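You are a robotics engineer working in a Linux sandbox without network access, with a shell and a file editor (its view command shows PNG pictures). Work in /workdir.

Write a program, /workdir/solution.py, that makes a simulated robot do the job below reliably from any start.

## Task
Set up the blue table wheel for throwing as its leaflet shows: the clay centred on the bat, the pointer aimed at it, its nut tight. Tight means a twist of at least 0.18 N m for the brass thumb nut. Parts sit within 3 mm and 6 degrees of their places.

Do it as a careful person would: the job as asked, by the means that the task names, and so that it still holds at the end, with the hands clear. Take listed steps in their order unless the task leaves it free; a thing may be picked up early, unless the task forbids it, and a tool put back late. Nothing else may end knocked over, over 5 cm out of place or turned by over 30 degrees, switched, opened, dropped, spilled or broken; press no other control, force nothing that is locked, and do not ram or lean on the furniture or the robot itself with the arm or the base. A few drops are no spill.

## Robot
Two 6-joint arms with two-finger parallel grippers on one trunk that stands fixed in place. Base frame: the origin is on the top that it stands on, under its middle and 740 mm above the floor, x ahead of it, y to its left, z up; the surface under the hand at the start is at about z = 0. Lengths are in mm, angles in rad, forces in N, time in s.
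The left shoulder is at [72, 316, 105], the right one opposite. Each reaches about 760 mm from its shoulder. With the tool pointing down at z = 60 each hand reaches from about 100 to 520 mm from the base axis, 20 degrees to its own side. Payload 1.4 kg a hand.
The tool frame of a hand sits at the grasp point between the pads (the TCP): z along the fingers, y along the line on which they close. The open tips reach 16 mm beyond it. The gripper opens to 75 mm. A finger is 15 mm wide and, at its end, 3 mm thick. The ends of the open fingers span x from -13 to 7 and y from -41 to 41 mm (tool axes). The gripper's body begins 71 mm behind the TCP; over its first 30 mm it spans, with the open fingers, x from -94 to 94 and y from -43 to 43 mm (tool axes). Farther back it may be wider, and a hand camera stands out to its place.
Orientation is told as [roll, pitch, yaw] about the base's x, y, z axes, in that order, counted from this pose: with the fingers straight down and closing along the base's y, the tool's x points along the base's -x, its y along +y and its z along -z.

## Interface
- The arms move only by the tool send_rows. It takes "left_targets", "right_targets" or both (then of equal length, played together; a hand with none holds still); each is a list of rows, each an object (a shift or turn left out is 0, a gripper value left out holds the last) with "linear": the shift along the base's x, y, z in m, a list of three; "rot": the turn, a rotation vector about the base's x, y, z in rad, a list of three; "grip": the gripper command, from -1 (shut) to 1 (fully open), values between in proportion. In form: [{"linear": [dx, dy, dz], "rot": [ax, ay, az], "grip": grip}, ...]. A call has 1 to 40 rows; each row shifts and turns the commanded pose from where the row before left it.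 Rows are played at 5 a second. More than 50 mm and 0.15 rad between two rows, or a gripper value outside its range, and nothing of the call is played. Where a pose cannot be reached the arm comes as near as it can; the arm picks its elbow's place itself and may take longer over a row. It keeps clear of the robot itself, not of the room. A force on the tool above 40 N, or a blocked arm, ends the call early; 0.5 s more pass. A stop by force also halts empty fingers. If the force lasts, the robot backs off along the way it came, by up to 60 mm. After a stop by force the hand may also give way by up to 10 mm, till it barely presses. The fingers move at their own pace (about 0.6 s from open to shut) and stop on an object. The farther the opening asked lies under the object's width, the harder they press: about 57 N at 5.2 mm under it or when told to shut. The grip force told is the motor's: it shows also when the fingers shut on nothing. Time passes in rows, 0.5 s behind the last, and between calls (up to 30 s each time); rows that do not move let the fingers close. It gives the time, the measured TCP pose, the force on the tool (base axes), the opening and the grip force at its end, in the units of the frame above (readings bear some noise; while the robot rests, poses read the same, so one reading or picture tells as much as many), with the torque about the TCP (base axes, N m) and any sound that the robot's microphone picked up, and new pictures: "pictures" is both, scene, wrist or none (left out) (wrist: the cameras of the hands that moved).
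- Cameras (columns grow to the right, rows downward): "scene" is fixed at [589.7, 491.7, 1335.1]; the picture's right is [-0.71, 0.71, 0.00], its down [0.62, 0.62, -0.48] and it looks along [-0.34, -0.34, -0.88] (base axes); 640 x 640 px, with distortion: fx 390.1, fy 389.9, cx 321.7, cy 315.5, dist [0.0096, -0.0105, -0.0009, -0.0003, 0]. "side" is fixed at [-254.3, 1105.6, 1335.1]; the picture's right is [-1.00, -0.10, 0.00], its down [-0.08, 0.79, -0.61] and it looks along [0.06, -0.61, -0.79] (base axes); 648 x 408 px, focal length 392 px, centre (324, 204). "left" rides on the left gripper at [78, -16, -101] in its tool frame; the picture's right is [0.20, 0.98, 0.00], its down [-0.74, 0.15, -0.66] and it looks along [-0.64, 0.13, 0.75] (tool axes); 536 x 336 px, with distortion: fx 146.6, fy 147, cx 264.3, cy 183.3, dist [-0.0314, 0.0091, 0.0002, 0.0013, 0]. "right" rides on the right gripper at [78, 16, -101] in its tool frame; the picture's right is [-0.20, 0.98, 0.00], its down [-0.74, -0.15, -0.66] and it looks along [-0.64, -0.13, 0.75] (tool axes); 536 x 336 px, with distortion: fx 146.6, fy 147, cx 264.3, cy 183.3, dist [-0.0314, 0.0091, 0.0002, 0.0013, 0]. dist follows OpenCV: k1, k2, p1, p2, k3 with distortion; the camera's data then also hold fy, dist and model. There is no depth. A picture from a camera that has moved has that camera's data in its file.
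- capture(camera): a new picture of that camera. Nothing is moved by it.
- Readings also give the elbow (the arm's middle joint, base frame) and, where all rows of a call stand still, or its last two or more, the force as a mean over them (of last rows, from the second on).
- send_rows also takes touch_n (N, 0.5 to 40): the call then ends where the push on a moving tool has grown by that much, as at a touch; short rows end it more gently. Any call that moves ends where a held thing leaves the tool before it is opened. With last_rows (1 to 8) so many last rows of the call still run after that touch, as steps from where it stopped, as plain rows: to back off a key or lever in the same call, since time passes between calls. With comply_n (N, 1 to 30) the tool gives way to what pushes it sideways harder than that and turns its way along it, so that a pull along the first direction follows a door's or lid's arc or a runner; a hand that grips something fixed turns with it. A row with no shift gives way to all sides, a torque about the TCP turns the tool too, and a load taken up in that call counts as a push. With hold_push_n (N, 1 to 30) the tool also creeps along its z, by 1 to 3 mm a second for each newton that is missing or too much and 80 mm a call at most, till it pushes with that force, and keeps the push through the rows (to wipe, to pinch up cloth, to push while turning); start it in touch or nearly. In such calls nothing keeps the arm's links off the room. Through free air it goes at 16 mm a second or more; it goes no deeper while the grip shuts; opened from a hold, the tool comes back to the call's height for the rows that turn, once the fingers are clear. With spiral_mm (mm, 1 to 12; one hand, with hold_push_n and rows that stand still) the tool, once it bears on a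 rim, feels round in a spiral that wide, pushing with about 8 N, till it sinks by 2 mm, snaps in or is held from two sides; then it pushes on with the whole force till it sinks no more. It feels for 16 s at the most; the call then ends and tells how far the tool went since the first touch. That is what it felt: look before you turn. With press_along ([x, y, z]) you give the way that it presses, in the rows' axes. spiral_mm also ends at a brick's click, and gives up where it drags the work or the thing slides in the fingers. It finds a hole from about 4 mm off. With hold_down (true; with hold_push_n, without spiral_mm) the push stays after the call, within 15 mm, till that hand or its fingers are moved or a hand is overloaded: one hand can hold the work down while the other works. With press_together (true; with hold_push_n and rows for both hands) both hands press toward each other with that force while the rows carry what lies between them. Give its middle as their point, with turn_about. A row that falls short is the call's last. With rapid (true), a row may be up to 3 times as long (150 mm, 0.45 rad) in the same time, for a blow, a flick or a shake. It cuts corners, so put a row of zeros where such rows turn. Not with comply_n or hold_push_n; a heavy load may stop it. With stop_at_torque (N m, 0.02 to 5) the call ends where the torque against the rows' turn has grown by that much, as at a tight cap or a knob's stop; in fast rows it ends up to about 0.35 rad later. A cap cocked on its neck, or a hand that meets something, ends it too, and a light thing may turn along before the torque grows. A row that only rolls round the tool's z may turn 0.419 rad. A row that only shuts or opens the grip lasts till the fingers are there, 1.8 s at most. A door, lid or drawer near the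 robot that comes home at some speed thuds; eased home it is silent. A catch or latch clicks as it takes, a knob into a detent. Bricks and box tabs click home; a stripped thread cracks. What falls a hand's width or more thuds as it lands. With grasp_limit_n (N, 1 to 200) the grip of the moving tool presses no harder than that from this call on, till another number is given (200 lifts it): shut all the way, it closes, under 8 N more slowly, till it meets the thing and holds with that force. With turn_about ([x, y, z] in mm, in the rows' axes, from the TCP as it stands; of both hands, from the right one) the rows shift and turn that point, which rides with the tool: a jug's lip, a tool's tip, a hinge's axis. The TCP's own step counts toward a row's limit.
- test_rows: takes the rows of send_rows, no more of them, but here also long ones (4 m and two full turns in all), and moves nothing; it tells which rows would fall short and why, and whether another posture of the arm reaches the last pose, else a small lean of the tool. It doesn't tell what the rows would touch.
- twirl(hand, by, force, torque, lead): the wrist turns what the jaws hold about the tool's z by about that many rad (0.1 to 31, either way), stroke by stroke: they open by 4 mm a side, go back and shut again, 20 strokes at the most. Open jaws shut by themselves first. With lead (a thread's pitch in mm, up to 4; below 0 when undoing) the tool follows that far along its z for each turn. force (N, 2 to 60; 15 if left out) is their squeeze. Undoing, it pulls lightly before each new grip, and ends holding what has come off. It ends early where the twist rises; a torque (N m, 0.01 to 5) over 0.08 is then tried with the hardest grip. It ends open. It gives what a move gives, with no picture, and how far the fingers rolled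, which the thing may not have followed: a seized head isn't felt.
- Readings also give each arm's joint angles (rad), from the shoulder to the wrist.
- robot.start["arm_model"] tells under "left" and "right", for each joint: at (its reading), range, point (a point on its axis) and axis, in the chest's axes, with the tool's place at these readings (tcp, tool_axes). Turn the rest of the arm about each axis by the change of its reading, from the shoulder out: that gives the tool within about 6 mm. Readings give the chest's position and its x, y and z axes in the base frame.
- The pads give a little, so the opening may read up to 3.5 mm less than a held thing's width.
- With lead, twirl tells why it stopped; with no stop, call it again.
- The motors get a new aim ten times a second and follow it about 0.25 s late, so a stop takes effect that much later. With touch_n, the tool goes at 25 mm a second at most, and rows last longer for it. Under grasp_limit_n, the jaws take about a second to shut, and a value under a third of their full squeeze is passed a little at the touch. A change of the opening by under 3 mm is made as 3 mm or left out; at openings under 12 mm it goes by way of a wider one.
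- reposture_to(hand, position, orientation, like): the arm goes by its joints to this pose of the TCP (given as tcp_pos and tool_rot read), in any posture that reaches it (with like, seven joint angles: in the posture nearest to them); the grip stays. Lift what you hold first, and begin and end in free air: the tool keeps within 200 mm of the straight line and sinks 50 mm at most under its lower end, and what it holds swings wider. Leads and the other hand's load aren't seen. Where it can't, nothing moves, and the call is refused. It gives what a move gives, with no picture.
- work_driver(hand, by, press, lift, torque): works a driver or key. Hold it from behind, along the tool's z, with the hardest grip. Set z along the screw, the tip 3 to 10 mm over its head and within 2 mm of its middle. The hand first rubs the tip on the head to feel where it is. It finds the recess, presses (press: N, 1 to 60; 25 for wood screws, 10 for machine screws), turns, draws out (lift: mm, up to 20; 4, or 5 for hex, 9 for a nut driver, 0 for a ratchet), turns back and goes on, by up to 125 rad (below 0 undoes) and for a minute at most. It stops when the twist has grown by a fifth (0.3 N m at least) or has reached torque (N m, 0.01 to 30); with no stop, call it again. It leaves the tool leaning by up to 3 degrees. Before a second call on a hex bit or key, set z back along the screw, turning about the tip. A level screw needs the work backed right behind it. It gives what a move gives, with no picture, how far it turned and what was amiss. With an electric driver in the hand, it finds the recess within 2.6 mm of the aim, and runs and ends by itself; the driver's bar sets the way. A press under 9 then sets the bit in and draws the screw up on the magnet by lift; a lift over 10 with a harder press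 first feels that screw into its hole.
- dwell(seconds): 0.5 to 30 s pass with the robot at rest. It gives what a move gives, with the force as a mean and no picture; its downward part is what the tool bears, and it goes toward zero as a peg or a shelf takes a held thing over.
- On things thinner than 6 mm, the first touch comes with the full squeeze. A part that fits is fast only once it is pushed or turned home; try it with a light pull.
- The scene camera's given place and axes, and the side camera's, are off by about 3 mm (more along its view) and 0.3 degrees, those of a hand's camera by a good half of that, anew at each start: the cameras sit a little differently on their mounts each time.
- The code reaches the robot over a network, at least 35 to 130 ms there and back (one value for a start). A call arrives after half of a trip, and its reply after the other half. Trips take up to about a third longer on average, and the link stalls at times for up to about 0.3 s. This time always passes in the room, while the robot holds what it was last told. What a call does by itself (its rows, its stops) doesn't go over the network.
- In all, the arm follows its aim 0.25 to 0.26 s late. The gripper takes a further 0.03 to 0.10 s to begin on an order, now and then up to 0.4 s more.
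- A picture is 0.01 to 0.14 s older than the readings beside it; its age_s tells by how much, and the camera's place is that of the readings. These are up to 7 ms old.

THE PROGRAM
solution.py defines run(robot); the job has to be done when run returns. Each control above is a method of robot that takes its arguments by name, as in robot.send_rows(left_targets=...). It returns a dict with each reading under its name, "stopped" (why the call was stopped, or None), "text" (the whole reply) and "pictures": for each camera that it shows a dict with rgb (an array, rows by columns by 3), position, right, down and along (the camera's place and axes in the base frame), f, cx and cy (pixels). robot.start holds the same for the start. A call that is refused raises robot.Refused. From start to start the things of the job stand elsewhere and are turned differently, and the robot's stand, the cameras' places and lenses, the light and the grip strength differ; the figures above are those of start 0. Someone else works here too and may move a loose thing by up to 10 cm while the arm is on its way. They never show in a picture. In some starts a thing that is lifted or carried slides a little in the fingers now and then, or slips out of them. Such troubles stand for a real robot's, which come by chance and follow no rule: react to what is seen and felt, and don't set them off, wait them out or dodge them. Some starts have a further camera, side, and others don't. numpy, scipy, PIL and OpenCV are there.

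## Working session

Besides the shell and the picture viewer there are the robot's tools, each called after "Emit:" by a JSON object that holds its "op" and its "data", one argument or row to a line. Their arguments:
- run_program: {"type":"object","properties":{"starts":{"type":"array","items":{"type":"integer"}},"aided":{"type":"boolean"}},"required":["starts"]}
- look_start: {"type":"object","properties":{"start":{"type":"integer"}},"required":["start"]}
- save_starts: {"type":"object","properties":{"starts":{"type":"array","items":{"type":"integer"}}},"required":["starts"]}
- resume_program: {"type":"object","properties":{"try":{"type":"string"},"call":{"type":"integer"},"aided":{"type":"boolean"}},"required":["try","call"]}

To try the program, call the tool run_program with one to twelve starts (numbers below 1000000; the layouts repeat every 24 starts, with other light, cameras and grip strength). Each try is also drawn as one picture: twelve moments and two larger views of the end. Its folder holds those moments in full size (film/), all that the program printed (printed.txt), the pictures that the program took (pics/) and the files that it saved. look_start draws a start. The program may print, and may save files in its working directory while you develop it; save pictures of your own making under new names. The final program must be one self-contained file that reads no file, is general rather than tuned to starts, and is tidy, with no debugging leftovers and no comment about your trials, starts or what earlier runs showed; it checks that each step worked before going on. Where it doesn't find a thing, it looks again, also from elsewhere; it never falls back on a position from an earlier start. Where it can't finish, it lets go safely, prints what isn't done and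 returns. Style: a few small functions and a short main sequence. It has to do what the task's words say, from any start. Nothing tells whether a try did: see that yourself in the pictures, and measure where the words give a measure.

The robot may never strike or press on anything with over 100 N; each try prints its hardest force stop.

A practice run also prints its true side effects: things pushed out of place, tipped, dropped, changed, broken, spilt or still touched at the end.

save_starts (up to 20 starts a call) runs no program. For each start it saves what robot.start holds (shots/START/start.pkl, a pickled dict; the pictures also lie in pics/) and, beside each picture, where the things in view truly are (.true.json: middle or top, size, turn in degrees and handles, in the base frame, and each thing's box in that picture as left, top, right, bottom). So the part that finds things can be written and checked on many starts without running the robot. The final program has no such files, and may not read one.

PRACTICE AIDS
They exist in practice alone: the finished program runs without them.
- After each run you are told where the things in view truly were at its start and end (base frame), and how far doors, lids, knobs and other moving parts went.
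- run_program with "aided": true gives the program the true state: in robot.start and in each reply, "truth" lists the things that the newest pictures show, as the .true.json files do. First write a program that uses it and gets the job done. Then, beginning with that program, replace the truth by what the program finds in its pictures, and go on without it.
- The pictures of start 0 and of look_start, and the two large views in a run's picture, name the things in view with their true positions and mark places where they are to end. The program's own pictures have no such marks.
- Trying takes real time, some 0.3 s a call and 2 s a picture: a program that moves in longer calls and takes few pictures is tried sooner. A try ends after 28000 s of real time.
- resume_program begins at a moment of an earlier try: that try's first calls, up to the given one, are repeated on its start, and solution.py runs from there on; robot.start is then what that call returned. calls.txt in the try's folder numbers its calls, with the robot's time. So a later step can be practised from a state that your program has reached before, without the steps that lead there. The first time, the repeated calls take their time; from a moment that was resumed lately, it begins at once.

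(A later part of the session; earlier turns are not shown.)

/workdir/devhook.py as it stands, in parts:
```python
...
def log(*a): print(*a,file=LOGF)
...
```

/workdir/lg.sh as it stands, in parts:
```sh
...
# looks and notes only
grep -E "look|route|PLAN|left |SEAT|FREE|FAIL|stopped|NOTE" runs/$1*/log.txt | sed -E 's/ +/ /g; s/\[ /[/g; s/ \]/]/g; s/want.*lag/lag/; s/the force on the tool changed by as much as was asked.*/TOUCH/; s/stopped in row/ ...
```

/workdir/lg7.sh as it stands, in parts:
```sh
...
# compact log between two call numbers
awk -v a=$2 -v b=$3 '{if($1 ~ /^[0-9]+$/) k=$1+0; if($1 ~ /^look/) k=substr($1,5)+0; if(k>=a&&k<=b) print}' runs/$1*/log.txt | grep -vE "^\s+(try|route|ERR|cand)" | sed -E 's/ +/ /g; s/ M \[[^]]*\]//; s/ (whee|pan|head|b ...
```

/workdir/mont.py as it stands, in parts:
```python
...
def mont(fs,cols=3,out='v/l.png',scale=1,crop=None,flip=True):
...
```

```bash
cd /workdir; sed -n '720,$p' runs/075_start2418/log.txt | grep -E "NUT |NOTE|FAIL|HUNT|FOUND|stopped|PLAN|grasp_limit" | sed -E 's/ +/ /g; s/stopped in row ([0-9]+) \((left|right) hand\): /STOP\1 /; s/the force on the tool changed by as much as was asked.*/touch/; s/np.int64//; s/want.* w / w /' | cut -c1-130 | head -90; cat mont.py; ls runs/075_start2418/ov | tr '\n' ' ' | cut -c1-1500
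```

```text
 NUT 130.4 False
522 t1096.6 l n1 {'grasp_limit_n': 200} at [466.4 23. 217.2]  w 23.8 59.8 
 NUT 130.0 False
528 t1109.4 l n1 {'grasp_limit_n': 200} at [465.1 22.5 216.3]  w 23.8 58.8 
 NUT 129.9 False
534 t1122.5 l n1 {'grasp_limit_n': 200} at [464.2 20.9 215.5]  w 23.8 58.9 
 NUT 129.5 False
540 t1135.7 l n1 {'grasp_limit_n': 200} at [463.8 20.3 215.8]  w 23.8 59.0 
 NUT 129.4 False
546 t1148.6 l n1 {'grasp_limit_n': 200} at [462.7 21. 214.7]  w 23.8 58.9 
 NUT 129.2 False
552 t1161.9 l n1 {'grasp_limit_n': 200} at [463.1 19.2 216.8]  w 0.0 45.6 
 HUNT nut 3 [469. 23. 0.] 50 -> 0.82 [480.9 27.6 193. -5.6 1.3 1.8] 18s
 HUNT nut 5 [481. 28. 0.] 8 -> 0.76 [481.6 28.4 193. -5.1 -2.9 -86.8] 18s
 FOUND nut [481.6 28.4 193. -5.1 -2.9 -86.8]
NOTE off its seat [12.42 6.36 -5.23 -6.36 7.62 3.23] -5.4
PLAN nut left 0.88 False [ -4. -4. 20.8 -54.3 131. 19.7]
577 t1255.8 l n1 {'grasp_limit_n': 200} at [478.5 31.4 216.4]  w 24.0 59.2 
594 t1284.0 l n6 {'touch_n': (5)} at [466.8 26.7 232.2]  w 24.0 58.9 STOP3 touch
NOTE off its seat [-6.36 2.28 -7.56 0.31 -0.64 0.08] -7.7
PLAN nut left 0.83 False [ 1.6 6.1 20.3 115.4 88.5 -47.8]
660 t1366.4 l n1 {'grasp_limit_n': 200} at [472.4 40.1 218.5]  w 24.0 58.8 
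679 t1395.8 l n13 {'touch_n': (5)} at [503.6 17.3 246.8]  w 23.8 59.1 STOP10 touch
697 t1417.7 l n14 {'touch_n': (5)} at [502.6 20.9 247.9]  w 23.8 58.2 STOP6 touch
813 t1557.5 l n11 {'touch_n': (5)} at [514.9 -22.7 230.5]  w 24.0 59.2 STOP9 touch
NOTE the nut does not go into its place
819 t1570.0 l n40 at [524.1 223.2 118.7]  w 0.0 44.1 STOP24 the held thing left the tool; the commanded pose is now the measured o
820 t1574.9 l n27 {'touch_n': 5} at [525.3 222.8 48.9]  w 0.0 44.5 STOP21 touch
 HUNT nut 3 [521. 220. 0.] 50 -> 0.62 [547.8 179.3 13.1 -88.5 54.5 88.5] 18s
 HUNT nut 5 [545. 186. 0.] 8 -> 0.5 [550.4 178.7 13.3 -88.8 54.1 88.8] 13s
 HUNT nut 3 [521. 220. 0.] 110 -> 0 [368.7 151.3 147.5 -71. 69. 69.4] 19s
 HUNT nut 3 [551. 182. 0.] 25 -> 0.44 [546.6 178.6 13.3 -88.1 54.8 88.1] 12s
 HUNT nut 5 [543. 185. 0.] 8 -> 0.36 [553.3 168.9 11.3 -85.7 54.1 88.8] 12s
 HUNT nut 3 [ 275. -355. 0.] 25 -> 0 [ 334.8 -369.3 5.2 10.4 88.5 -11.6] 10s
 HUNT nut 3 [521. 400. 0.] 90 -> 0.64 [546.4 180.1 13.2 -85.4 57.2 85.4] 16s
 HUNT nut 5 [544. 187. 0.] 8 -> 0.39 [550.2 181. 14.2 -59.4 169.9 0. ] 11s
 HUNT nut 3 [521. 40. 0.] 90 -> 0 [ 510.1 151.2 114.9 -96.5 -150.8 3.8] 15s
 HUNT nut 3 [341. 220. 0.] 90 -> 0 [460.3 291.7 15. 27.3 87.4 -28.9] 12s
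 HUNT nut 3 [701. 220. 0.] 90 -> 0 [545.7 197.6 19.2 97.8 46.2 -96.5] 16s
FAILED the nut is lost
import cv2,numpy as np,glob,sys
def mont(fs,cols=3,out='v/l.png',scale=1,crop=None,flip=True):
    ims=[]
    for f in fs:
        im=cv2.imread(f) if isinstance(f,str) else f
        if crop: im=im[crop[1]:crop[3],crop[0]:crop[2]]
        if flip: im=im[::-1,::-1]
        im=cv2.resize(np.ascontiguousarray(im),None,fx=scale,fy=scale,interpolation=cv2.INTER_CUBIC)
        if isinstance(f,str): cv2.putText(im,f.split('/')[-1][:-4],(3,14),0,0.5,(255,0,255),1)
        ims.append(im)
    h=max(i.shape[0] for i in ims); w=max(i.shape[1] for i in ims)
    ims=[cv2.copyMakeBorder(i,0,h-i.shape[0],0,w-i.shape[1],0) for i in ims]
    while len(ims)%cols: ims.append(ims[0]*0)
    cv2.imwrite(out,np.vstack([np.hstack(ims[i:i+cols]) for i in range(0,len(ims),cols)]))
def wrist(run): return [f for f in sorted(glob.glob(f'runs/{run}*/pics/*.png')) if ('left' in f or 'right' in f) and '/000_' not in f]
004.jpg 006.jpg 008.jpg 010.jpg 013.jpg 015.jpg 017.jpg 020.jpg 023.jpg 026.jpg 028.jpg 032.jpg 034.jpg 037.jpg 040.jpg 042.jpg 044.jpg 047.jpg 048.jpg 049.jpg 051.jpg 052.jpg 056.jpg 057.jpg 059.jpg 060.jpg 063.jpg 064.jpg 068.jpg 070.jpg 073.jpg 075.jpg 079.jpg 081.jpg 084.jpg 090.jpg 092.jpg 095.jpg 097.jpg 099.jpg 101.jpg 104.jpg 108.jpg 110.jpg 112.jpg 114.jpg 116.jpg 119.jpg 123.jpg 125.jpg 127.jpg 130.jpg 134.jpg 136.jpg 138.jpg 142.jpg 144.jpg 147.jpg 149.jpg 151.jpg 154.jpg 157.jpg 161.jpg 163.jpg 166.jpg 172.jpg 174.jpg 177.jpg 179.jpg 181.jpg 184.jpg 187.jpg 191.jpg 193.jpg 196.jpg 198.jpg 200.jpg 201.jpg 204.jpg 206.jpg 208.jpg 210.jpg 214.jpg 224.jpg 226.jpg 228.jpg 232.jpg 235.jpg 238.jpg 240.jpg 242.jpg 244.jpg 248.jpg 250.jpg 252.jpg 254.jpg 256.jpg 260.jpg 264.jpg 266.jpg 268.jpg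 271.jpg 275.jpg 279.jpg 280.jpg 281.jpg 283.jpg 284.jpg 288.jpg 289.jpg 291.jpg 292.jpg 295.jpg 296.jpg 300.jpg 303.jpg 305.jpg 307.jpg 309.jpg 314.jpg 318.jpg 321.jpg 322.jpg 323.jpg 326.jpg 327.jpg 329.jpg 330.jpg 332.jpg 333.jpg 336.jpg 337.jpg 341.jpg 343.jpg 346.jpg 352.jpg 356.jpg 359.jpg 361.jpg 367.jpg 369.jpg 373.jpg 376.jpg 378.jpg 381.jpg 385.jpg 389.jpg 392.jpg 393.jpg 394.jpg 396.jpg 397.jpg 400.jpg 401.jpg 403.jpg 404.jpg 407.jpg 408.jpg 411.jpg 413.jpg 417.jpg 420.jpg 424.jpg 427.jpg 428.jpg 429.jpg 431.jpg 432.jpg 434.jpg 435.jpg 437.jpg 438.jpg 441.jpg 442.jpg 445.jpg 451.jpg 459.jpg 465.jpg 471.jpg 477.jpg 483.jpg 490.jpg 496.jpg 502.jpg 508.jpg 514.jpg 520.jpg 526.
```

```bash
cd /workdir; python - <<'E'
from mont import *
import cv2
print(cv2.imread('runs/075_start2418/ov/451.jpg').shape)
mont([f'runs/075_start2418/ov/{k}.jpg' for k in (451,465,471,477,483,490,496,508,526)],3,'v/l.png',1.2,(330,230,730,560))
E
cat devlib.py | head -80
```

```text
(672, 1072, 3)
import pickle,json,time,os
np.set_printoptions(precision=2,suppress=True,linewidth=200)
def truth_poses(things):
    out=[]
    for t in things:
        c=np.array(t['centre'],float); y=np.radians(t['yaw']); n=t['name']; z0=t['foot_top_z'][0]
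        k={'splash pan half':('pan',0,(0,-61.5),0),'aluminium head':('head',90,(0,0),0),'small red bat':('bat',90,(0,0),0),'stiff clay ball':('ball',0,(0,0),0),'bat pin':('pin',0,(0,0),12),
           'gauge post':('post',0,(0,0),0),'gauge pointer':('pointer',180,(-44.5,0),0),'brass thumb nut':('nut',0,(0,0),0),'table wheel':('wheel',90,(0,0),0),'pin rack':('rack',90,(0,0),0)}.get(n)
        if k: out.append((k[0],pose((c[0],c[1],z0+k[3]),(y+np.radians(k[1]))*Z)@pose((*k[2],0))))
    return out
def layout_truth(n):
    import glob
    n%=24; seen={}
    for f in sorted(glob.glob(f'/workdir/shots/{n}/pics/*.true.json')):
        for t in json.load(open(f))['things']: seen[t['name'],tuple(t['centre'])]=t
    out=truth_poses(seen.values()); names=[k for k,_ in out]
    if 'wheel' not in names: out.append(('wheel',pose((380,430 if n==15 else 230 if n in(0,1,4,9,10,11,12,14) else 130,0))))
    return sorted(out,key=lambda o:o[0]!='wheel')
def overlay(view,bodies,sc=2,fit=None,colour=(0,255,0)):
    im=cv2.resize((255*(view.image[:,:,::-1]/255)**.7).astype(np.uint8),None,fx=sc,fy=sc,interpolation=cv2.INTER_CUBIC)
    for b in bodies:
        E=view.edges(b,b.pose)
        if len(E):
            for u,v in (view.pixels(place(inv(view.camera.pose)@b.pose,E[:,:3]))+.5)*sc-.5: cv2.circle(im,(int(round(u)),int(round(v))),0 if sc<4 else 1,colour if not fit or fit.get(b,0)>SEEN else (0,0,255),-1)
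    return im
def sd(b,other=None):
    A=b.motion_against(other); C=A@b.belief.cov@A.T; return np.sqrt(np.diag(C))*[1,1,1,57.3,57.3,57.3]
def show(T): return np.r_[T[:3,3],np.degrees(Rotation.from_matrix(T[:3,:3]).as_rotvec())].round(1)
def snapshot(arm,wanted):
    c=arm.cell; nodes=c.arms+c.things
    return dict(mean=c.belief.mean.copy(),cov=c.belief.cov.astype(np.float64),side=arm.side,idx=[(a.index,a.camera.index) for a in c.arms],payload=[a.payload for a in c.arms],wanted=[c.things.index(w) for w in wanted],
        things=[(b.name,[k for k,v in ALLSH().items() if v is b.shape][0],b.T.copy(),b.index,nodes.index(b.parent) if b.parent else None) for b in c.things])
def decode(r): return {**r,'pictures':{s:{**p,'rgb':cv2.imdecode(p['rgb'],1)} for s,p in r['pictures'].items()}}
_RUNS={}
def restore(run,k):
    import glob
    if run not in _RUNS: _RUNS[run]=pickle.load(open(glob.glob(f'/workdir/runs/{run}*')[0]+'/rec.pkl','rb'))
    REC,SNAP=_RUNS[run]; S=SNAP[k]
    class R: start=decode(REC[0][2])
    c=Cell(R); r=decode(REC[k][2])
    for a,p in zip(c.arms,S['payload']): a.payload=p; a.read(r)
    for a,(i,j) in zip(c.arms,S.get('idx') or [(np.arange(o,o+30),np.arange(o+30,o+36)) for o in (0,36)]): a.index,a.camera.index=i,j
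    c.things.clear()
    for n,sh,T,i,p in S['things']: b=Body(c.belief,T,(),None,ALLSH()[sh],n); b.index=i; c.things.append(b)
    for b,(n,sh,T,i,p) in zip(c.things,S['things']): b.parent=None if p is None else (c.arms+c.things)[p]
    c.belief.mean,c.belief.cov=S['mean'].copy(),S['cov'].copy(); arm=[a for a in c.arms if a.side==S['side']][0]
    return c,arm,arm.view(r['pictures'][arm.side]),[c.things[i] for i in S['wanted']]
def ALLSH(): return {**SHAPES,'BENCH':BENCH,'TRUNK':TRUNK,'REST':REST}

CENTRE={'post':('gauge post',(0,0,68)),'pin':('bat pin',(0,0,-1)),'head':('aluminium head',(0,0,10)),'bat':('small red bat',(0,0,4.5)),'ball':('stiff clay ball',(0,0,22.1)),'nut':('brass thumb nut',(0,0,7.1)),'pointer':('gauge pointer',(44.5,0,7.4)),'pan':('splash pan half',(0,61.5,20)),'rack':('pin rack',(0,0,15))}
def truth_error(b,wheel,tr,start):
    n=start%24; Wt=pose((380,430 if n==15 else 230 if n in(0,1,4,9,10,11,12,14) else 130,0)); name,c=CENTRE[b.name]; T=Wt@inv(wheel.pose)@b.pose; p=place(T,np.array(c,float))
    c=[t for t in tr if t['name']==name]
    if not c: return None
    t=min(c,key=lambda t:norm(p-t['centre'])); return np.r_[p-t['centre'],np.degrees(np.arccos(min(1,T[2,2]))),t['tilt']].round(1)
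```

View /workdir/v/l.png

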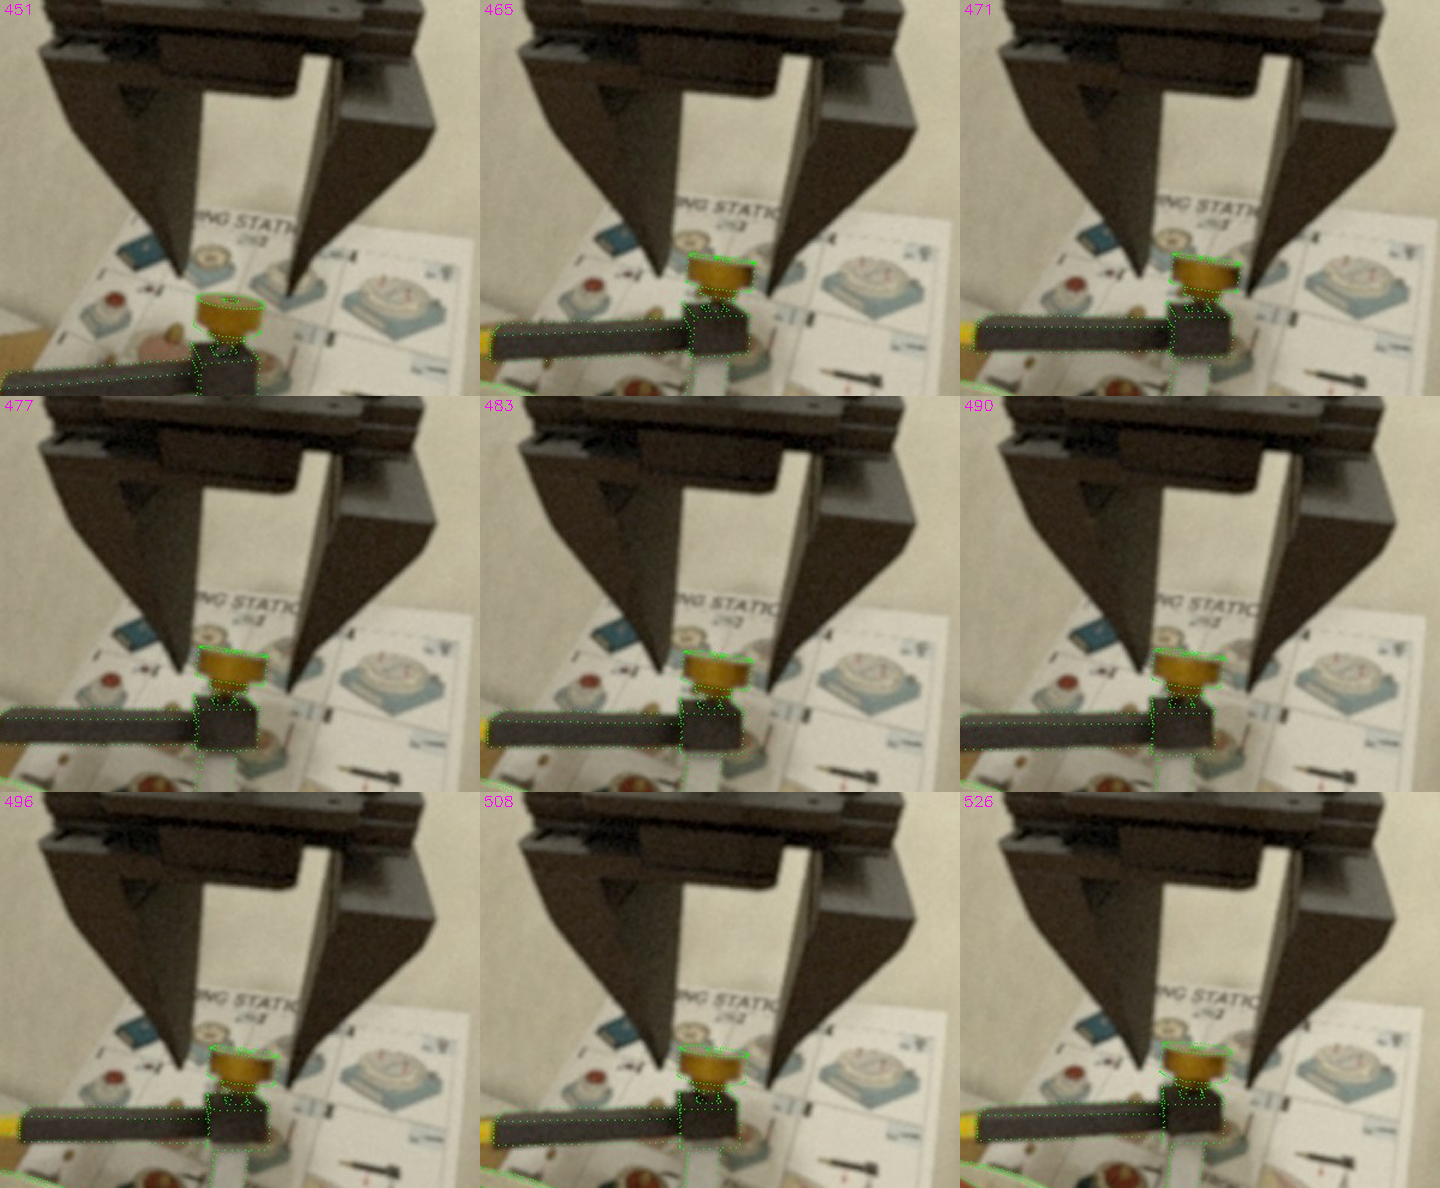

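```bash
cd /workdir; cat > sh.sh <<'E'
#!/bin/bash
# sh.sh RUN FROM TO [WIDTH] [grep]
sed -n "$2,$3p" runs/$1*/log.txt | grep -E "${5:-.}" | sed -E 's/ +/ /g; s/\[ /[/g; s/stopped in row ([0-9]+) \((left|right) hand\): /STOP\1 /; s/the force on the tool changed by as much as was asked.*/touch/; s/np.int64//; s/ t[0-9]+\.[0-9] / /; s/ M \[[^]]*\]//' | cut -c1-${4:-170}
E
chmod +x sh.sh; ./sh.sh 075_start2420 487 800 175 "look|NOTE|PLAN|left \[|left after|SEAT|FREE|STOP|stopped|HUNT|FOUND|STEP|grasp_limit|spiral" | head -130
```

```text
STEP first pin
PLAN pin right 0.67 False [-7.2 0. 17.7 0. 130. 0. ]
 look359 r [-6.4 -4. -1.7 -0.3 0.3 -0.2] RACK:0.61([1.2 0. 0.2]0.1) PIN:0.85 whee:0.57!5 pan:0.90 bat:0.73([0.3 0.7 -0.1]0.2) rest:0.36([1.6 0.1 -0.5]0.1) pin:0.84 post:0.90 b
 look362 r [-0.3 -1.4 0.1 -0. -0. -0.3] RACK:0.72 PIN:0.71 whee:0.69 pan:0.89 bat:0.72 rest:0.38 pin:0.91 post:0.92([-0. -0.1 0. ]1.3) ball:0.11
 look365 r [-0. -0.4 -0.2 -0. 0.1 -0.1] RACK:0.67 PIN:0.81 whee:0.53 pan:0.94 bat:0.77 rest:0.39 pin:0.82 post:0.94 ball:0.14
 look371 r [-1.1 1. -0.6 0.1 0.3 0.2] PIN:0.81 whee:0.76 pan:0.44 bat:0.85 rest:0.45 rack:0.63 pin:0.88 post:0.95 ball:0.29
372 r n1 {'grasp_limit_n': 200} at [368.6 -278.5 48.7] want [0. 0. 0.] lag [-0.1 0.2 0.7] F [1.3 0.2 0.4] w 10.6 51.3 
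 look375 r [-0.6 -0.3 -0.5 -0. 0.2 -0.1] PIN*:0.85 whee:0.64 pan:0.97 bat:0.74 rest:0.40 rack:0.72 pin:0.83 post:0.83 ball:0.15
 look377 r [-2.7 2.6 2.5 0.5 -0.2 0.2] PIN*:0.93 HEAD:0.87 whee:0.80 pan:0.85 pan:0.87
 look380 r [-2.5 2.1 -0.2 0.1 -0. 0.3] PIN*:0.93 HEAD:0.89!5 whee:0.79 pan:0.84 pan:0.88
 look386 r [0.6 -0.4 -0.1 -0. -0. -0. ] PIN*:0.94 HEAD:0.84 whee:0.82 pan:0.87 pan:0.88
387 r n9 {'touch_n': (5)} at [387.5 177.9 132.6] want [-0.3 1.1 -17.8] lag [0.7 0.7 4.3] F [1.3 3.1 1.1] w 10.6 51.2 STOP8 touch
 look388 r [0.4 0.3 0.1 0.1 -0. 0. ] PIN*:0.82 HEAD:0.84 whee:0.80 pan:0.74 pan:0.89
 left [1.31 0.83 -0.05]
 SEAT [1.31 0.83 -0.05 -0.14 0.22 -0.43]
 look391 r [-0.2 0.4 1.2 0.1 -0.1 -0. ] PIN:0.49 HEAD:0.86 whee:0.78 pan:0.86 pan:0.91
 FREE [-0.23 0.31 -0.04 -0.02 -0.06 0.01]
NOTE the pin is not where it was put
 look395 l [0.8 3.3 0.4 0.4 -0.1 0.3] whee:0.60 head:0.78!8 pan:0.52 bat:0.34 rest:0.16 poin:0.48 pan:0.84!6
 look397 l [1.9 1.8 0.7 0.2 -0.5 0.2] whee:0.71 head:0.87 pan:0.71 poin:0.42 pan:0.86
 look401 r [-0.6 -1.3 1.3 0.1 0. -0. ] whee:0.75 head:0.88!7 pan:0.85 pan:0.91
 HUNT pin 3 [393. 182. 0.] 50 -> 0.51 [393.5 181. 114. 0.4 -0.3 1.8] 13s
 look405 l [-0.1 2. 0.9 0.6 -0.1 -0. ] whee:0.62 head:0.82!5 pan:0.74 poin:0.48 pan:0.79
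 look407 l [1.3 1.9 -2. 0.2 0.2 0.4] whee:0.73 head:0.80 pan:0.52 pan:0.74
 HUNT pin 5 [394. 181. 0.] 8 -> 0.55 [395.8 184.4 119.1 96.3 46.8 -96.3] 11s
 FOUND pin [395.8 184.4 119.1 96.3 46.8 -96.3]
NOTE off its seat [2.27 3.27 5.07 67.54 -58.15 4.06] 1.0
PLAN pin left 0.86 False [-12. 0. 13.8 0. 115. 0. ]
 look410 l [2.3 -0.1 0.5 -0.4 -0.1 -0. ] PIN:0.25 whee:0.69 head:0.79!8 pan:0.82 bat:0.17 poin:0.21 pan:0.83
 look412 l [0.8 0.8 0.1 -0.1 0.1 0.1] PIN:0.35 whee:0.70 head:0.80!5 pan:0.83 bat:0.17 poin:0.27 pan:0.84
 look416 l [0.9 -0.3 0.1 -0.1 -0.1 -0.1] PIN:0.38([0.4 0.4 -0.1]4.0) whee:0.77 head:0.76 pan:0.84 bat:0.19 poin:0.28 pan:0.84
 look422 l [0.9 -1.4 0.3 -0. -0. -0.4] PIN:0.42!5([0.6 0.6 -0.2]2.4) whee:0.77 head:0.72 pan:0.84 bat:0.17 poin:0.27 pan:0.85
423 l n1 {'grasp_limit_n': 200} at [390.3 173.4 131.6] want [0. 0. 0.] lag [0.4 -0.2 -0.5] F [0.6 0. 1.3] w 10.6 50.5 
 look426 l [0.6 -0.1 0.4 -0.2 -0.2 0.1] PIN*:0.29 whee:0.66 head:0.84 pan:0.85 bat:0.15 poin:0.27 pan:0.86
 look429 l [1.3 2.8 -0.4 0.1 -0.3 0.6] PIN*:0.47([1.2 -0.1 0.7]0.1) HEAD:0.83 whee:0.83 pan:0.62 poin:0.40 pan:0.67
 look431 l [0.2 0.9 0. -0. -0. 0.1] PIN*:0.41 HEAD:0.81 whee:0.83 pan:0.66 poin:0.59 pan:0.68
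 look434 l [0.1 -0.2 -0.1 -0. -0. -0.1] PIN*:0.41 HEAD:0.78 whee:0.62 pan:0.66 poin:0.50 pan:0.62
 look436 l [0.4 0.1 0.1 -0. -0.1 0. ] PIN*:0.86 HEAD:0.94 whee:0.55 poin:0.71 pan:0.85
 left [2.25 -2.08 0.88]
 SEAT [2.25 -2.08 0.88 0.62 -0.67 0.23]
 look439 l [0.2 0.4 -0.2 -0. -0.1 0.1] PIN:0.61 HEAD:0.86 whee:0.80 pan:0.61 poin:0.61 pan:0.71
 FREE [0.13 -0.66 0.38 0.26 -0.24 0.12]
STEP second pin
PLAN pin right 0.83 False [-3.6 0. 19.4 0. 150. 0. ]
 look442 r [0.7 -4.2 1.1 -0.3 -0.2 -0.1] RACK:0.81 PIN:0.89 whee:0.73 bat:0.48 rest:0.27 post:0.81 nut:0.71
 look445 r [-0.1 -0.2 -0.1 0. 0.1 0.1] RACK:0.82 PIN:0.88 whee:0.77 bat:0.50 rest:0.25 post:0.83 nut:0.49
 look447 r [0.1 -0.4 0.3 0. -0.1 -0.1] RACK:0.79 PIN:0.81 whee:0.69 bat:0.53 rest:0.25 post:0.84 nut:0.33
 look450 r [-0.5 0.4 0.2 0. 0.1 0.1] PIN:0.79 whee:0.86 bat:0.58 rest:0.32 rack:0.78 post:0.96
451 r n1 {'grasp_limit_n': 200} at [418.5 -277.2 49. ] want [0. 0. 0.] lag [0.3 0.3 -0.3] F [0.7 0.4 1.9] w 10.6 51.1 
 look454 r [-0.9 -0.9 0.4 -0. 0.2 -0. ] PIN*:0.65 whee:0.82 bat:0.51 rest:0.27 rack:0.87!7 post:0.86 nut:0.12
 look456 r [0.2 3.5 1.5 0.3 -0.5 0.3] PIN*:0.65 HEAD:0.85 whee:0.74 pan:0.85 bat:0.32 rest:0.17 pan:0.94 pin:0.44
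 look459 r [-1.1 1.8 0. 0.1 0. 0.2] PIN*:0.65 HEAD:0.83 whee:0.67 pan:0.80 bat:0.32 rest:0.24 pan:0.94 pin:0.46
 look464 r [0.6 0.5 0.2 0.1 -0.1 -0. ] PIN*:0.55 HEAD:0.83 whee:0.78 pan:0.81 bat:0.33 rest:0.25 pan:0.94 pin:0.57
465 r n11 {'touch_n': (5)} at [394.1 62.3 131. ] want [-0.5 -0.2 -20.6] lag [1.7 0.5 3.8] F [-0.5 -1.8 0.2] w 10.6 51.2 STOP11 touch
 look466 r [1. 0.9 1. 0.2 -0.2 -0. ] PIN*:0.20 HEAD:0.83([-0.3 0.4 0. ]1.3) whee:0.76 pan:0.85 bat:0.35 rest:0.25 pan:0.94 pin:0.64
 left [1.18 0.27 0.3 ]
 SEAT [1.18 0.27 0.3 0.36 -0.4 -1.3 ]
 look469 r [0.2 1. 1.2 0.2 -0.2 0.1] PIN:0.81 HEAD:0.83 whee:0.76 pan:0.85 bat:0.30 rest:0.15 pan:0.94 pin:0.57
 FREE [0.55 -0.07 0.12 0.04 0.11 0.01]
STEP bat
PLAN bat right 0.88 False [-69.5 -4.5 18.9 -110.4 110.4 29.6]
 look471 r [-2. 0.8 0.7 0.2 0.1 0.3] BAT:0.73!6 whee:0.59 head:0.84 pan:0.94 rest:0.25 pan:0.71
 look473 r [-0.6 -0.2 0.4 0. -0.1 0.1] BAT:0.76!6 whee:0.60 head:0.79 pan:0.76 rest:0.24 pan:0.65
 look475 r [0.3 -1. 0.2 0. -0.1 -0.1] BAT:0.76!5 whee:0.63 head:0.87 pan:0.85 rest:0.19 pan:0.60
 look481 r [-0.6 -0.8 -0.4 -0. 0.1 -0. ] BAT:0.76!5 whee:0.65 pan:0.69 rest:0.24 pan:0.14
482 r n1 {'grasp_limit_n': 200} at [444.4 -113.2 46.2] want [0. 0. 0.] lag [-0.5 0.5 -0.1] F [1.7 -0.4 -0.4] w 16.8 51.0 
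 look485 r [1. -0.1 0.1 -0. -0.2 -0.1] BAT*:0.79([-0.7 0.2 1.1]0.7) whee:0.64 head:0.85 pan:0.99 rest:0.26 pan:0.85!5
 look487 r [-1.2 -0. 0.4 -0.1 -0.2 0.2] BAT*:0.80 HEAD:0.87([0.5 4.2 -0.2]0.8) whee:0.58 pan:0.42 pin:0.45 pan:0.53
 look490 r [-0.9 0.9 0.6 0.1 -0.1 0.1] BAT*:0.82 HEAD:0.83([0.3 0.2 -1. ]0.4) whee:0.55 pan:0.40 pin:0.39 pan:0.52
 look495 r [-0.6 0.3 0.3 0. -0. 0.1] BAT*:0.81 HEAD:0.83 whee:0.50 pan:0.57 pan:0.50
496 r n10 {'touch_n': (5)} at [328.2 122.8 142.7] want [0.3 -0.3 -18.4] lag [0.8 2. 15.1] F [-2. -1.7 -2.5] w 16.5 51.2 STOP4 touch
 look497 r [-0.1 0.2 0.3 0. -0. 0. ] BAT*:0.79 HEAD:0.83 whee:0.44 pan:0.57 pan:0.53
 left [0.57 3.25 12.38]
 look499 r [0.1 0.1 0.3 0. -0.1 -0. ] BAT*:0.81 HEAD:0.85 whee:0.60 pan:0.48 pin:0.51 pan:0.52
 look501 l [1.2 2.1 0.2 -0.2 0.2 0.7] WHEE:0.62 head:0.76([0. 0.4 0.9]0.9) pan:0.40 bat:0.58!5 pin:0.47 poin:0.56 pan:0.84!5 pin:0.41
 look502 r [-0. -0. 0.1 -0. -0. -0. ] BAT*:0.80 HEAD:0.82 whee:0.62 pan:0.48 pin:0.53 pan:0.51
 look503 l [-0. 0.4 0.1 -0. 0. 0.1] HEAD:0.91!11([-0.8 -1. 0.6]0.1) BAT:0.79([4.5 0.1 -2.8]0.9) whee:0.46 pan:0.54 pin:0.52 poin:0.54 pan:0.83 pin:0.37
 look505 r [1.4 -1.3 0.6 -0.1 -0.1 -0.2] BAT*:0.79([-4.7 -0. 2.9]0.4) HEAD:0.82!5 whee:0.62 pan:0.52 pin:0.48 pan:0.54
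 look506 l [-0.1 0.9 0.1 0. -0. 0.1] HEAD:0.89!7 BAT:0.71 whee:0.31 pan:0.67 pin:0.54 poin:0.49 pan:0.82 pin:0.66
 look512 r [-0.5 -0.1 -0. -0.1 -0. 0.1] BAT*:0.79 HEAD:0.87 whee:0.53 pan:0.54 pan:0.53
 look513 l [-0.1 0.3 -0. 0. 0. 0.1] HEAD:0.88 BAT:0.73 whee:0.27 pan:0.67 pin:0.19 poin:0.52 pan:0.83 pin:0.55
514 r n9 {'touch_n': (5)} at [328.3 119.8 141.7] want [0.9 1.9 -17.7] lag [2. 0.4 13.4] F [-1.5 -1.1 -2.6] w 16.5 51.4 STOP5 touch
 look515 r [-0.7 0.4 0.6 0.1 -0. 0.1] BAT*:0.77 HEAD:0.86 whee:0.45 pan:0.61 pan:0.50
 look516 l [-0.2 0.1 -0.2 -0. 0.1 -0. ] HEAD:0.87 BAT:0.71 whee:0.26 pan:0.63 pin:0.57 poin:0.49 pan:0.83 pin:0.40
 left [0.87 1.37 10.55]
517 r n3 {'hold_push_n': 8, 'spiral_mm': 3, 'press_along': [0, 0, -1]} at [328.1 120.3 133.8] want [0. 0. 0.] lag [0.7 0.5 -8.2] F [-0.2 -1.1 2.7] w 16.5 50.9 STOP3 it sank an
 look518 r [0. -0.4 -0.1 -0.1 -0.1 0. ] BAT*:0.77!10([-2.4 -0.5 -2.5]3.2) HEAD:0.88([0.1 -0.1 0. ]1.3) whee:0.59 pan:0.60 pin:0.49 pan:0.56
 look519 l [-0.1 0.1 0.1 0. -0.1 -0. ] HEAD:0.87 BAT:0.72 whee:0.22 pan:0.53 poin:0.50 pan:0.82 pin:0.45
 left after spiral [2.73 1.07 7.82]
521 r n7 {'touch_n': (7)} at [327.9 118.5 136.9] want [-1.3 0.8 -12.2] lag [1.6 -1. 9.4] F [-0.8 -2.1 -2.4] w 16.2 50.7 STOP4 touch
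 look522 r [-0.2 -0.4 -0. -0.1 -0. -0. ] BAT*:0.82([-1. -0. 1.6]5.0) HEAD:0.75 whee:0.59 pan:0.46 pin:0.71 pan:0.65
 look523 l [-0.2 -0.1 0.1 0. -0. -0.1] HEAD:0.87 BAT:0.71 whee:0.23 pan:0.49 pin:0.97 poin:0.49 pan:0.82 pin:0.43
 left [0.19 0.07 6.34]
524 r n3 {'hold_push_n': 8, 'spiral_mm': 3, 'press_along': [0, 0, -1]} at [329.8 117.9 130.6] want [0. 0. 0.] lag [3. -0.1 -7.7] F [-2.7 -1.6 3.9] w 16.2 51.5 ['the right tool
 look525 r [-1.2 -0.5 1. 0.1 0.1 0. ] BAT*:0.86!5([-0.6 -0.4 -1.6]2.2) HEAD:0.60 whee:0.60 pan:0.77 pin:0.21 pan:0.95!5
 look526 l [-0. -0.1 0. 0. 0. -0. ] HEAD:0.64!5([-0.1 0.1 0.1]1.3) BAT:0.78 whee:0.20 pan:0.56 pin:0.98 poin:0.46 pan:0.82 pin:0.19
 left after spiral [3.61 -4.72 5.95]
 look528 r [-0.5 -0.3 -0.2 -0.1 -0. 0.1] BAT*:0.74([0.3 0.1 2.2]2.6) HEAD:0.72([0.3 -0.2 -0. ]1.7) whee:0.61 pan:0.51 pan:0.68
 look529 l [-0.1 0. 0. 0. -0. -0. ] HEAD:0.84([0.2 -0.7 0. ]1.5) BAT:0.75 whee:0.28 pan:0.56 pin:0.46 poin:0.49 pan:0.84 pin:0.45
 look530 r [-0.1 -0.3 -0.1 -0. 0. 0. ] BAT*:0.81 HEAD:0.62 whee:0.55 pan:0.56 pan:0.73!5
 look531 l [-0.1 0. 0. 0. -0. -0. ] HEAD:0.84 BAT:0.73 whee:0.24 pan:0.61 pin:0.74 poin:0.48 pan:0.84 pin:0.48
NOTE the bat has turned too far in the fingers
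 look533 r [0.6 -0.2 0.2 0. -0. -0.2] BAT*:0.69!10([-0.5 0.5 4.8]6.4) whee:0.49 rest:0.49
 look536 r [0.2 0.6 0.4 0.2 -0. -0.1] BAT*:0.73!5 whee:0.56 rest:0.53
 look539 r [-0. 0.3 0.2 0.1 0. -0. ] BAT*:0.71 whee:0.58 rest:0.54
 look541 r [0.1 0.4 0.1 0. -0.1 0. ] BAT*:0.77 whee:0.49 rest:0.52
 left [-0.04 -0.73 -0.37]
 SEAT [0.28 -0.82 -0.14 -0.03 0.17 -0.18]
 look545 r [-0.2 0.6 0.5 0.1 0. 0.1] BAT:0.79([-0.4 -0.6 -0.4]0.6) whee:0.51 rest:0.49
 FREE [-0.45 -0.64 -0.4 0.15 0.21 0.51]
 look548 l [-3.4 -3.8 1.3 -0.6 -0.1 -0.9] whee:0.20 pan:0.38 rest:0.32 rack:0.64!5 post:0.67 ball:0.41 nut:0.27 pan:0.11
 look552 r [0.3 -0. 1.1 -0.1 -0.2 -0. ] whee:0.78 head:0.84!7 pan:0.88 rest:0.48 rack:0.23 pin:0.98 post:0.39 ball:0.62([0.4 0.6 -0. ]1.6) pan:0.81!6 pin:0.78
 look554 r [0.5 -0.2 1.1 0.2 -0.2 -0.1] whee:0.73 head:0.91 pan:0.82 rest:0.45 pin:0.97 pan:0.87
 HUNT bat 3 [302. -115. 0.] 50 -> 0.81 [301.8 -117.2 2.1 -0.4 -0.1 180. ] 15s
 look559 l [-1.1 1. -0.1 -0.3 0.5 0.4] whee:0.54 head:0.78 pan:0.65 rest:0.47 rack:0.33 pin:0.52 post:0.34 ball:0.51 pan:0.56
 look562 r [-0.9 -1. -2.1 -0.1 0.6 -0.4] whee:0.84 head:0.88 pan:0.93 rest:0.64 rack:0.33 pin:0.93 post:0.19 ball:0.75 pan:0.83
```

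```bash
cd /workdir; python - <<'E'
from mont import *
mont([f'runs/075_start2420/ov/{k:03d}.jpg' for k in (391,439,469,487,503,554)],2,'v/l.png',0.9)
E
./sh.sh 075_start2420 1 340 150 "look|NOTE|PLAN|left \[|left after|SEAT|FREE|stopped|HUNT|FOUND|STEP|grasp_limit|spiral" | head -75
```

```text
 look4 l [0. 0. 0. 0. 0. 0.] 
 look6 l [0. 0. 0. 0. 0. 0.] 
 look8 l [0. 0. 0. 0. 0. 0.] 
 look10 l [0. 0. 0. 0. 0. 0.] 
 look13 r [0. 0. 0. 0. 0. 0.] 
 look15 r [0. 0. 0. 0. 0. 0.] 
 look17 r [0. 0. 0. 0. 0. 0.] 
STEP first pan half
PLAN pan left 0.84 False [37.5 113.2 34.9 28.3 168.7 -18.2]
 look20 l [6.5 -7.3 2.6 -1.6 -0.9 0.3] PAN:0.69!6([4.2 -1.9 -0.1]6.9) whee:0.35([4.2 -0.5 0.1]0.4) pan:0.67([5.4 -1.4 -0. ]0.4) poin:0.71([4.6 -2.8 0.
 look23 l [2.9 -1.4 0.3 -0.4 -0.1 0.1] PAN:0.76([1.9 -0.7 0.1]0.4) whee:0.38([2. 0.2 -0. ]0.1) pan:0.66([2.2 -0.5 -0.1]0.1) poin:0.72([2.1 -0.7 0. ]0.
 look26 l [0.9 0.3 -0.1 -0.1 -0. -0. ] PAN:0.79([0.8 0. -0. ]0.1) whee:0.40 pan:0.66([0.9 0.1 -0. ]0.0) poin:0.79([0.9 0. 0. ]0.1)
 look30 l [1.5 -0.4 0.2 -0.1 0. -0.1] PAN:0.79([0.9 0. 0. ]0.1) whee:0.44 pan:0.65([1. 0.1 -0. ]0.1) poin:0.61([0.9 -0.1 0. ]0.0)
31 l n1 {'grasp_limit_n': 200} at [404.4 373.4 33.9] want [0. 0. 0.] lag [-0.4 -0.3 -0.2] F [0.8 0.9 -0.3] w 3.6 50.9 
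 look34 l [0.6 0.3 -0.1 0.1 -0.2 -0.1] PAN*:0.75([-0.3 1.1 0.3]0.5) whee:0.34 pan:0.63
 look36 l [3.4 9.5 -0.1 3.1 -0.1 0.1] PAN*:0.73 WHEE:0.79!9([1.4 -1.2 0.1]0.2) pan:0.28([0.4 -1.6 0. ]0.0) poin:0.39([0.9 -1.2 -0. ]0.1)
 look39 l [-0. 0.2 -0.1 0.3 -0.1 -0.1] PAN*:0.73 WHEE:0.79 pan:0.19 poin:0.30
 look45 l [0. 0.4 -0.1 0.1 -0. 0. ] PAN*:0.70 WHEE:0.78 poin:0.29
46 l n12 {'touch_n': (5)} at [286.7 158.3 113.9] want [0.3 -0.7 -24. ] lag [1.6 -0.6 17.3] F [0. -0.1 -0.4] w 3.6 51.0 STOP6 touch
 look47 l [-0. -0.2 0.1 0. -0.1 -0. ] PAN*:0.71 WHEE:0.79
 left [2.82 -1.3 14.62]
 look49 l [-0. 0.4 -0.1 0.1 0.1 0.1] PAN*:0.71 WHEE:0.78 pan:0.25 poin:0.34
 look52 r [3.6 0.6 -4.2 -1. -0.5 0.2] WHEE:0.80([-0.5 -1.1 -0. ]0.3) pan:0.55 pan:0.90
 look53 l [0. -0.2 -0. -0. -0. 0. ] PAN*:0.71 WHEE:0.76 pan:0.12 poin:0.36
 look54 r [0.1 0. -0. -0.1 0. 0. ] WHEE:0.80 PAN:0.55 pan:0.88
 look56 l [-0.3 -0.6 0. -0. -0. -0.1] PAN*:0.69 WHEE:0.75 pan:0.34 poin:0.51
 look57 r [0.1 0.1 -0. -0. 0. 0. ] WHEE:0.80 PAN:0.57 pan:0.88
 look60 l [0.1 -0.3 0.1 -0. -0.1 -0.1] PAN*:0.71 WHEE:0.77 poin:0.34
 look61 r [0.1 0. -0. -0. 0. 0. ] WHEE:0.79 PAN:0.56 pan:0.88
62 l n13 {'touch_n': (5)} at [286.2 157.6 114.2] want [-0.6 -0.7 -24.3] lag [1.5 -0.7 17.5] F [0.9 -1.1 2.8] w 3.6 50.6 STOP6 touch
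 look63 l [0.2 0.4 0.2 0.1 -0.1 0.1] PAN*:0.70 WHEE:0.78 poin:0.26
 look64 r [-0. 0.1 -0. -0. 0. 0. ] WHEE:0.78 PAN:0.52 pan:0.89
 left [1.49 -1.03 14.59]
65 l n3 {'hold_push_n': 8, 'spiral_mm': 3, 'press_along': [0, 0, -1]} at [288.1 147. 109.4] want [0. 0. 0.] lag [1.3 -11.3 -4.2] F [0.6 1.6 5.3] w 3.6
 look66 l [0.7 0.8 0.1 0.1 -0.2 0.2] PAN*:0.72([-0.5 -0.4 -2.4]0.8) WHEE:0.74
 look67 r [0. 0. -0. -0. 0. 0.] WHEE:0.77 PAN:0.53 pan:0.91
 left after spiral [7.72 -6.01 21.58]
 look69 l [-0.6 0. -0.3 0.1 0.1 -0.1] PAN*:0.71([0.3 0.2 1.1]0.4) WHEE:0.72
 look70 r [0. 0. -0. -0. -0. 0.] WHEE:0.78 PAN:0.56 pan:0.91
 look71 l [-0. -0. -0. 0. 0. -0.] PAN*:0.71 WHEE:0.72
 look72 r [0. 0. -0. -0. 0. -0.] WHEE:0.78 PAN:0.54 pan:0.91
 look77 l [-0.2 0. -0.1 0.2 -0. -0.3] PAN*:0.67 WHEE:0.75 pan:0.34 poin:0.33
 look78 r [-0. -0. 0. -0. 0. 0.] WHEE:0.74 PAN:0.62 pan:0.94
 look80 l [-0. -0.1 0. 0.1 -0. -0.1] PAN*:0.65 WHEE:0.75 poin:0.37
 look81 r [0. 0. -0. -0. 0. 0.] WHEE:0.76 PAN:0.62 pan:0.89
82 l n12 {'touch_n': (7)} at [283.7 159.7 113.6] want [-0.6 -0.8 -23.8] lag [1. 0. 17.3] F [-0.3 0.8 1. ] w 3.6 50.9 STOP6 touch
 look83 l [0.3 0.6 0.3 0. -0. 0.1] PAN*:0.70 WHEE:0.74 poin:0.69
 look84 r [-0.1 0.1 -0. -0. -0. 0. ] WHEE:0.77 PAN:0.57 pan:0.96
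 left [-0.25 0.68 14.96]
 look86 l [-0.2 0. -0.2 0. 0. -0.1] PAN*:0.69 WHEE:0.75 poin:0.33
 look87 r [0. 0. 0. -0. 0. 0.] WHEE:0.77 PAN:0.58 pan:0.90
 look88 l [-0. 0. 0. -0. -0. -0.] PAN*:0.70 WHEE:0.75 poin:0.33
 look89 r [0. 0. -0. -0. -0. 0.] WHEE:0.77 PAN:0.55 pan:0.90
 look91 l [0. 0. 0. -0. -0. -0.] PAN*:0.67 WHEE:0.75 poin:0.36
 look92 r [0. 0. -0. -0. -0. 0.] WHEE:0.75 PAN:0.56 pan:0.92
 look98 l [0.1 0. 0.1 0. -0. 0. ] PAN*:0.66 WHEE:0.76 poin:0.28
 look99 r [-0. 0. 0. -0. -0. 0.] WHEE:0.77 PAN:0.59 pan:0.94
100 l n12 {'touch_n': (7)} at [284.4 157.6 113.4] want [-0.9 -0.3 -23.3] lag [2.3 -1.2 17.2] F [-1.8 1.5 1.5] w 3.6 50.8 STOP7 touch
 look101 l [0.1 -0. 0.1 0. -0. -0. ] PAN*:0.70 WHEE:0.75 poin:0.45
 look102 r [-0.1 0.1 0.1 0. -0. 0. ] WHEE:0.75 PAN:0.61 pan:0.95
 left [-0.31 -0.88 14.57]
 look104 l [-0.2 0.2 -0.1 0. 0.1 0. ] PAN*:0.71 WHEE:0.75 poin:0.40
 look105 r [-0. 0.1 0. -0. -0. 0. ] WHEE:0.76 PAN:0.61 pan:0.94
 look106 l [-0. 0. -0. -0. -0. 0.] PAN*:0.71 WHEE:0.75 poin:0.40
 look107 r [-0. 0. 0. -0. -0. 0.] WHEE:0.75 PAN:0.60 pan:0.96
 look110 l [-0.4 -0.4 -0.1 -0. 0. -0.2] PAN*:0.70 WHEE:0.75 pan:0.29 poin:0.40
 look111 r [-0. 0. 0. -0. -0. 0.] WHEE:0.76 PAN:0.60 pan:0.95
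 look114 l [0.2 0.2 0.1 0. -0. 0. ] PAN*:0.69 WHEE:0.78 poin:0.33
 look115 r [-0. 0. 0. -0. 0. 0.] WHEE:0.77 PAN:0.63 pan:0.93
116 l n12 {'touch_n': (5)} at [286.7 158.5 114. ] want [-0.7 -0.8 -23.3] lag [1.2 -1. 17.7] F [-0.7 1.4 0.7] w 3.6 50.6 STOP6 touch
 look117 l [0.5 0.5 0.3 -0. -0.1 0.2] PAN*:0.70 WHEE:0.75 poin:0.41
 look118 r [-0.1 0.1 0. -0. 0. 0. ] WHEE:0.78 PAN:0.60 pan:0.94
 left [1.38 -1.41 14.71]
119 l n3 {'hold_push_n': 8, 'spiral_mm': 3, 'press_along': [0, 0, -1]} at [287.6 159.3 109.5] want [0. 0. 0.] lag [0.6 0.1 -3.9] F [-2.1 -1. 9. ] w 3.
 look120 l [0.3 -1. 0.2 -0.1 -0.2 -0.3] PAN*:0.72([-0.6 -0.1 -1.8]1.6) WHEE:0.74 poin:0.33
```

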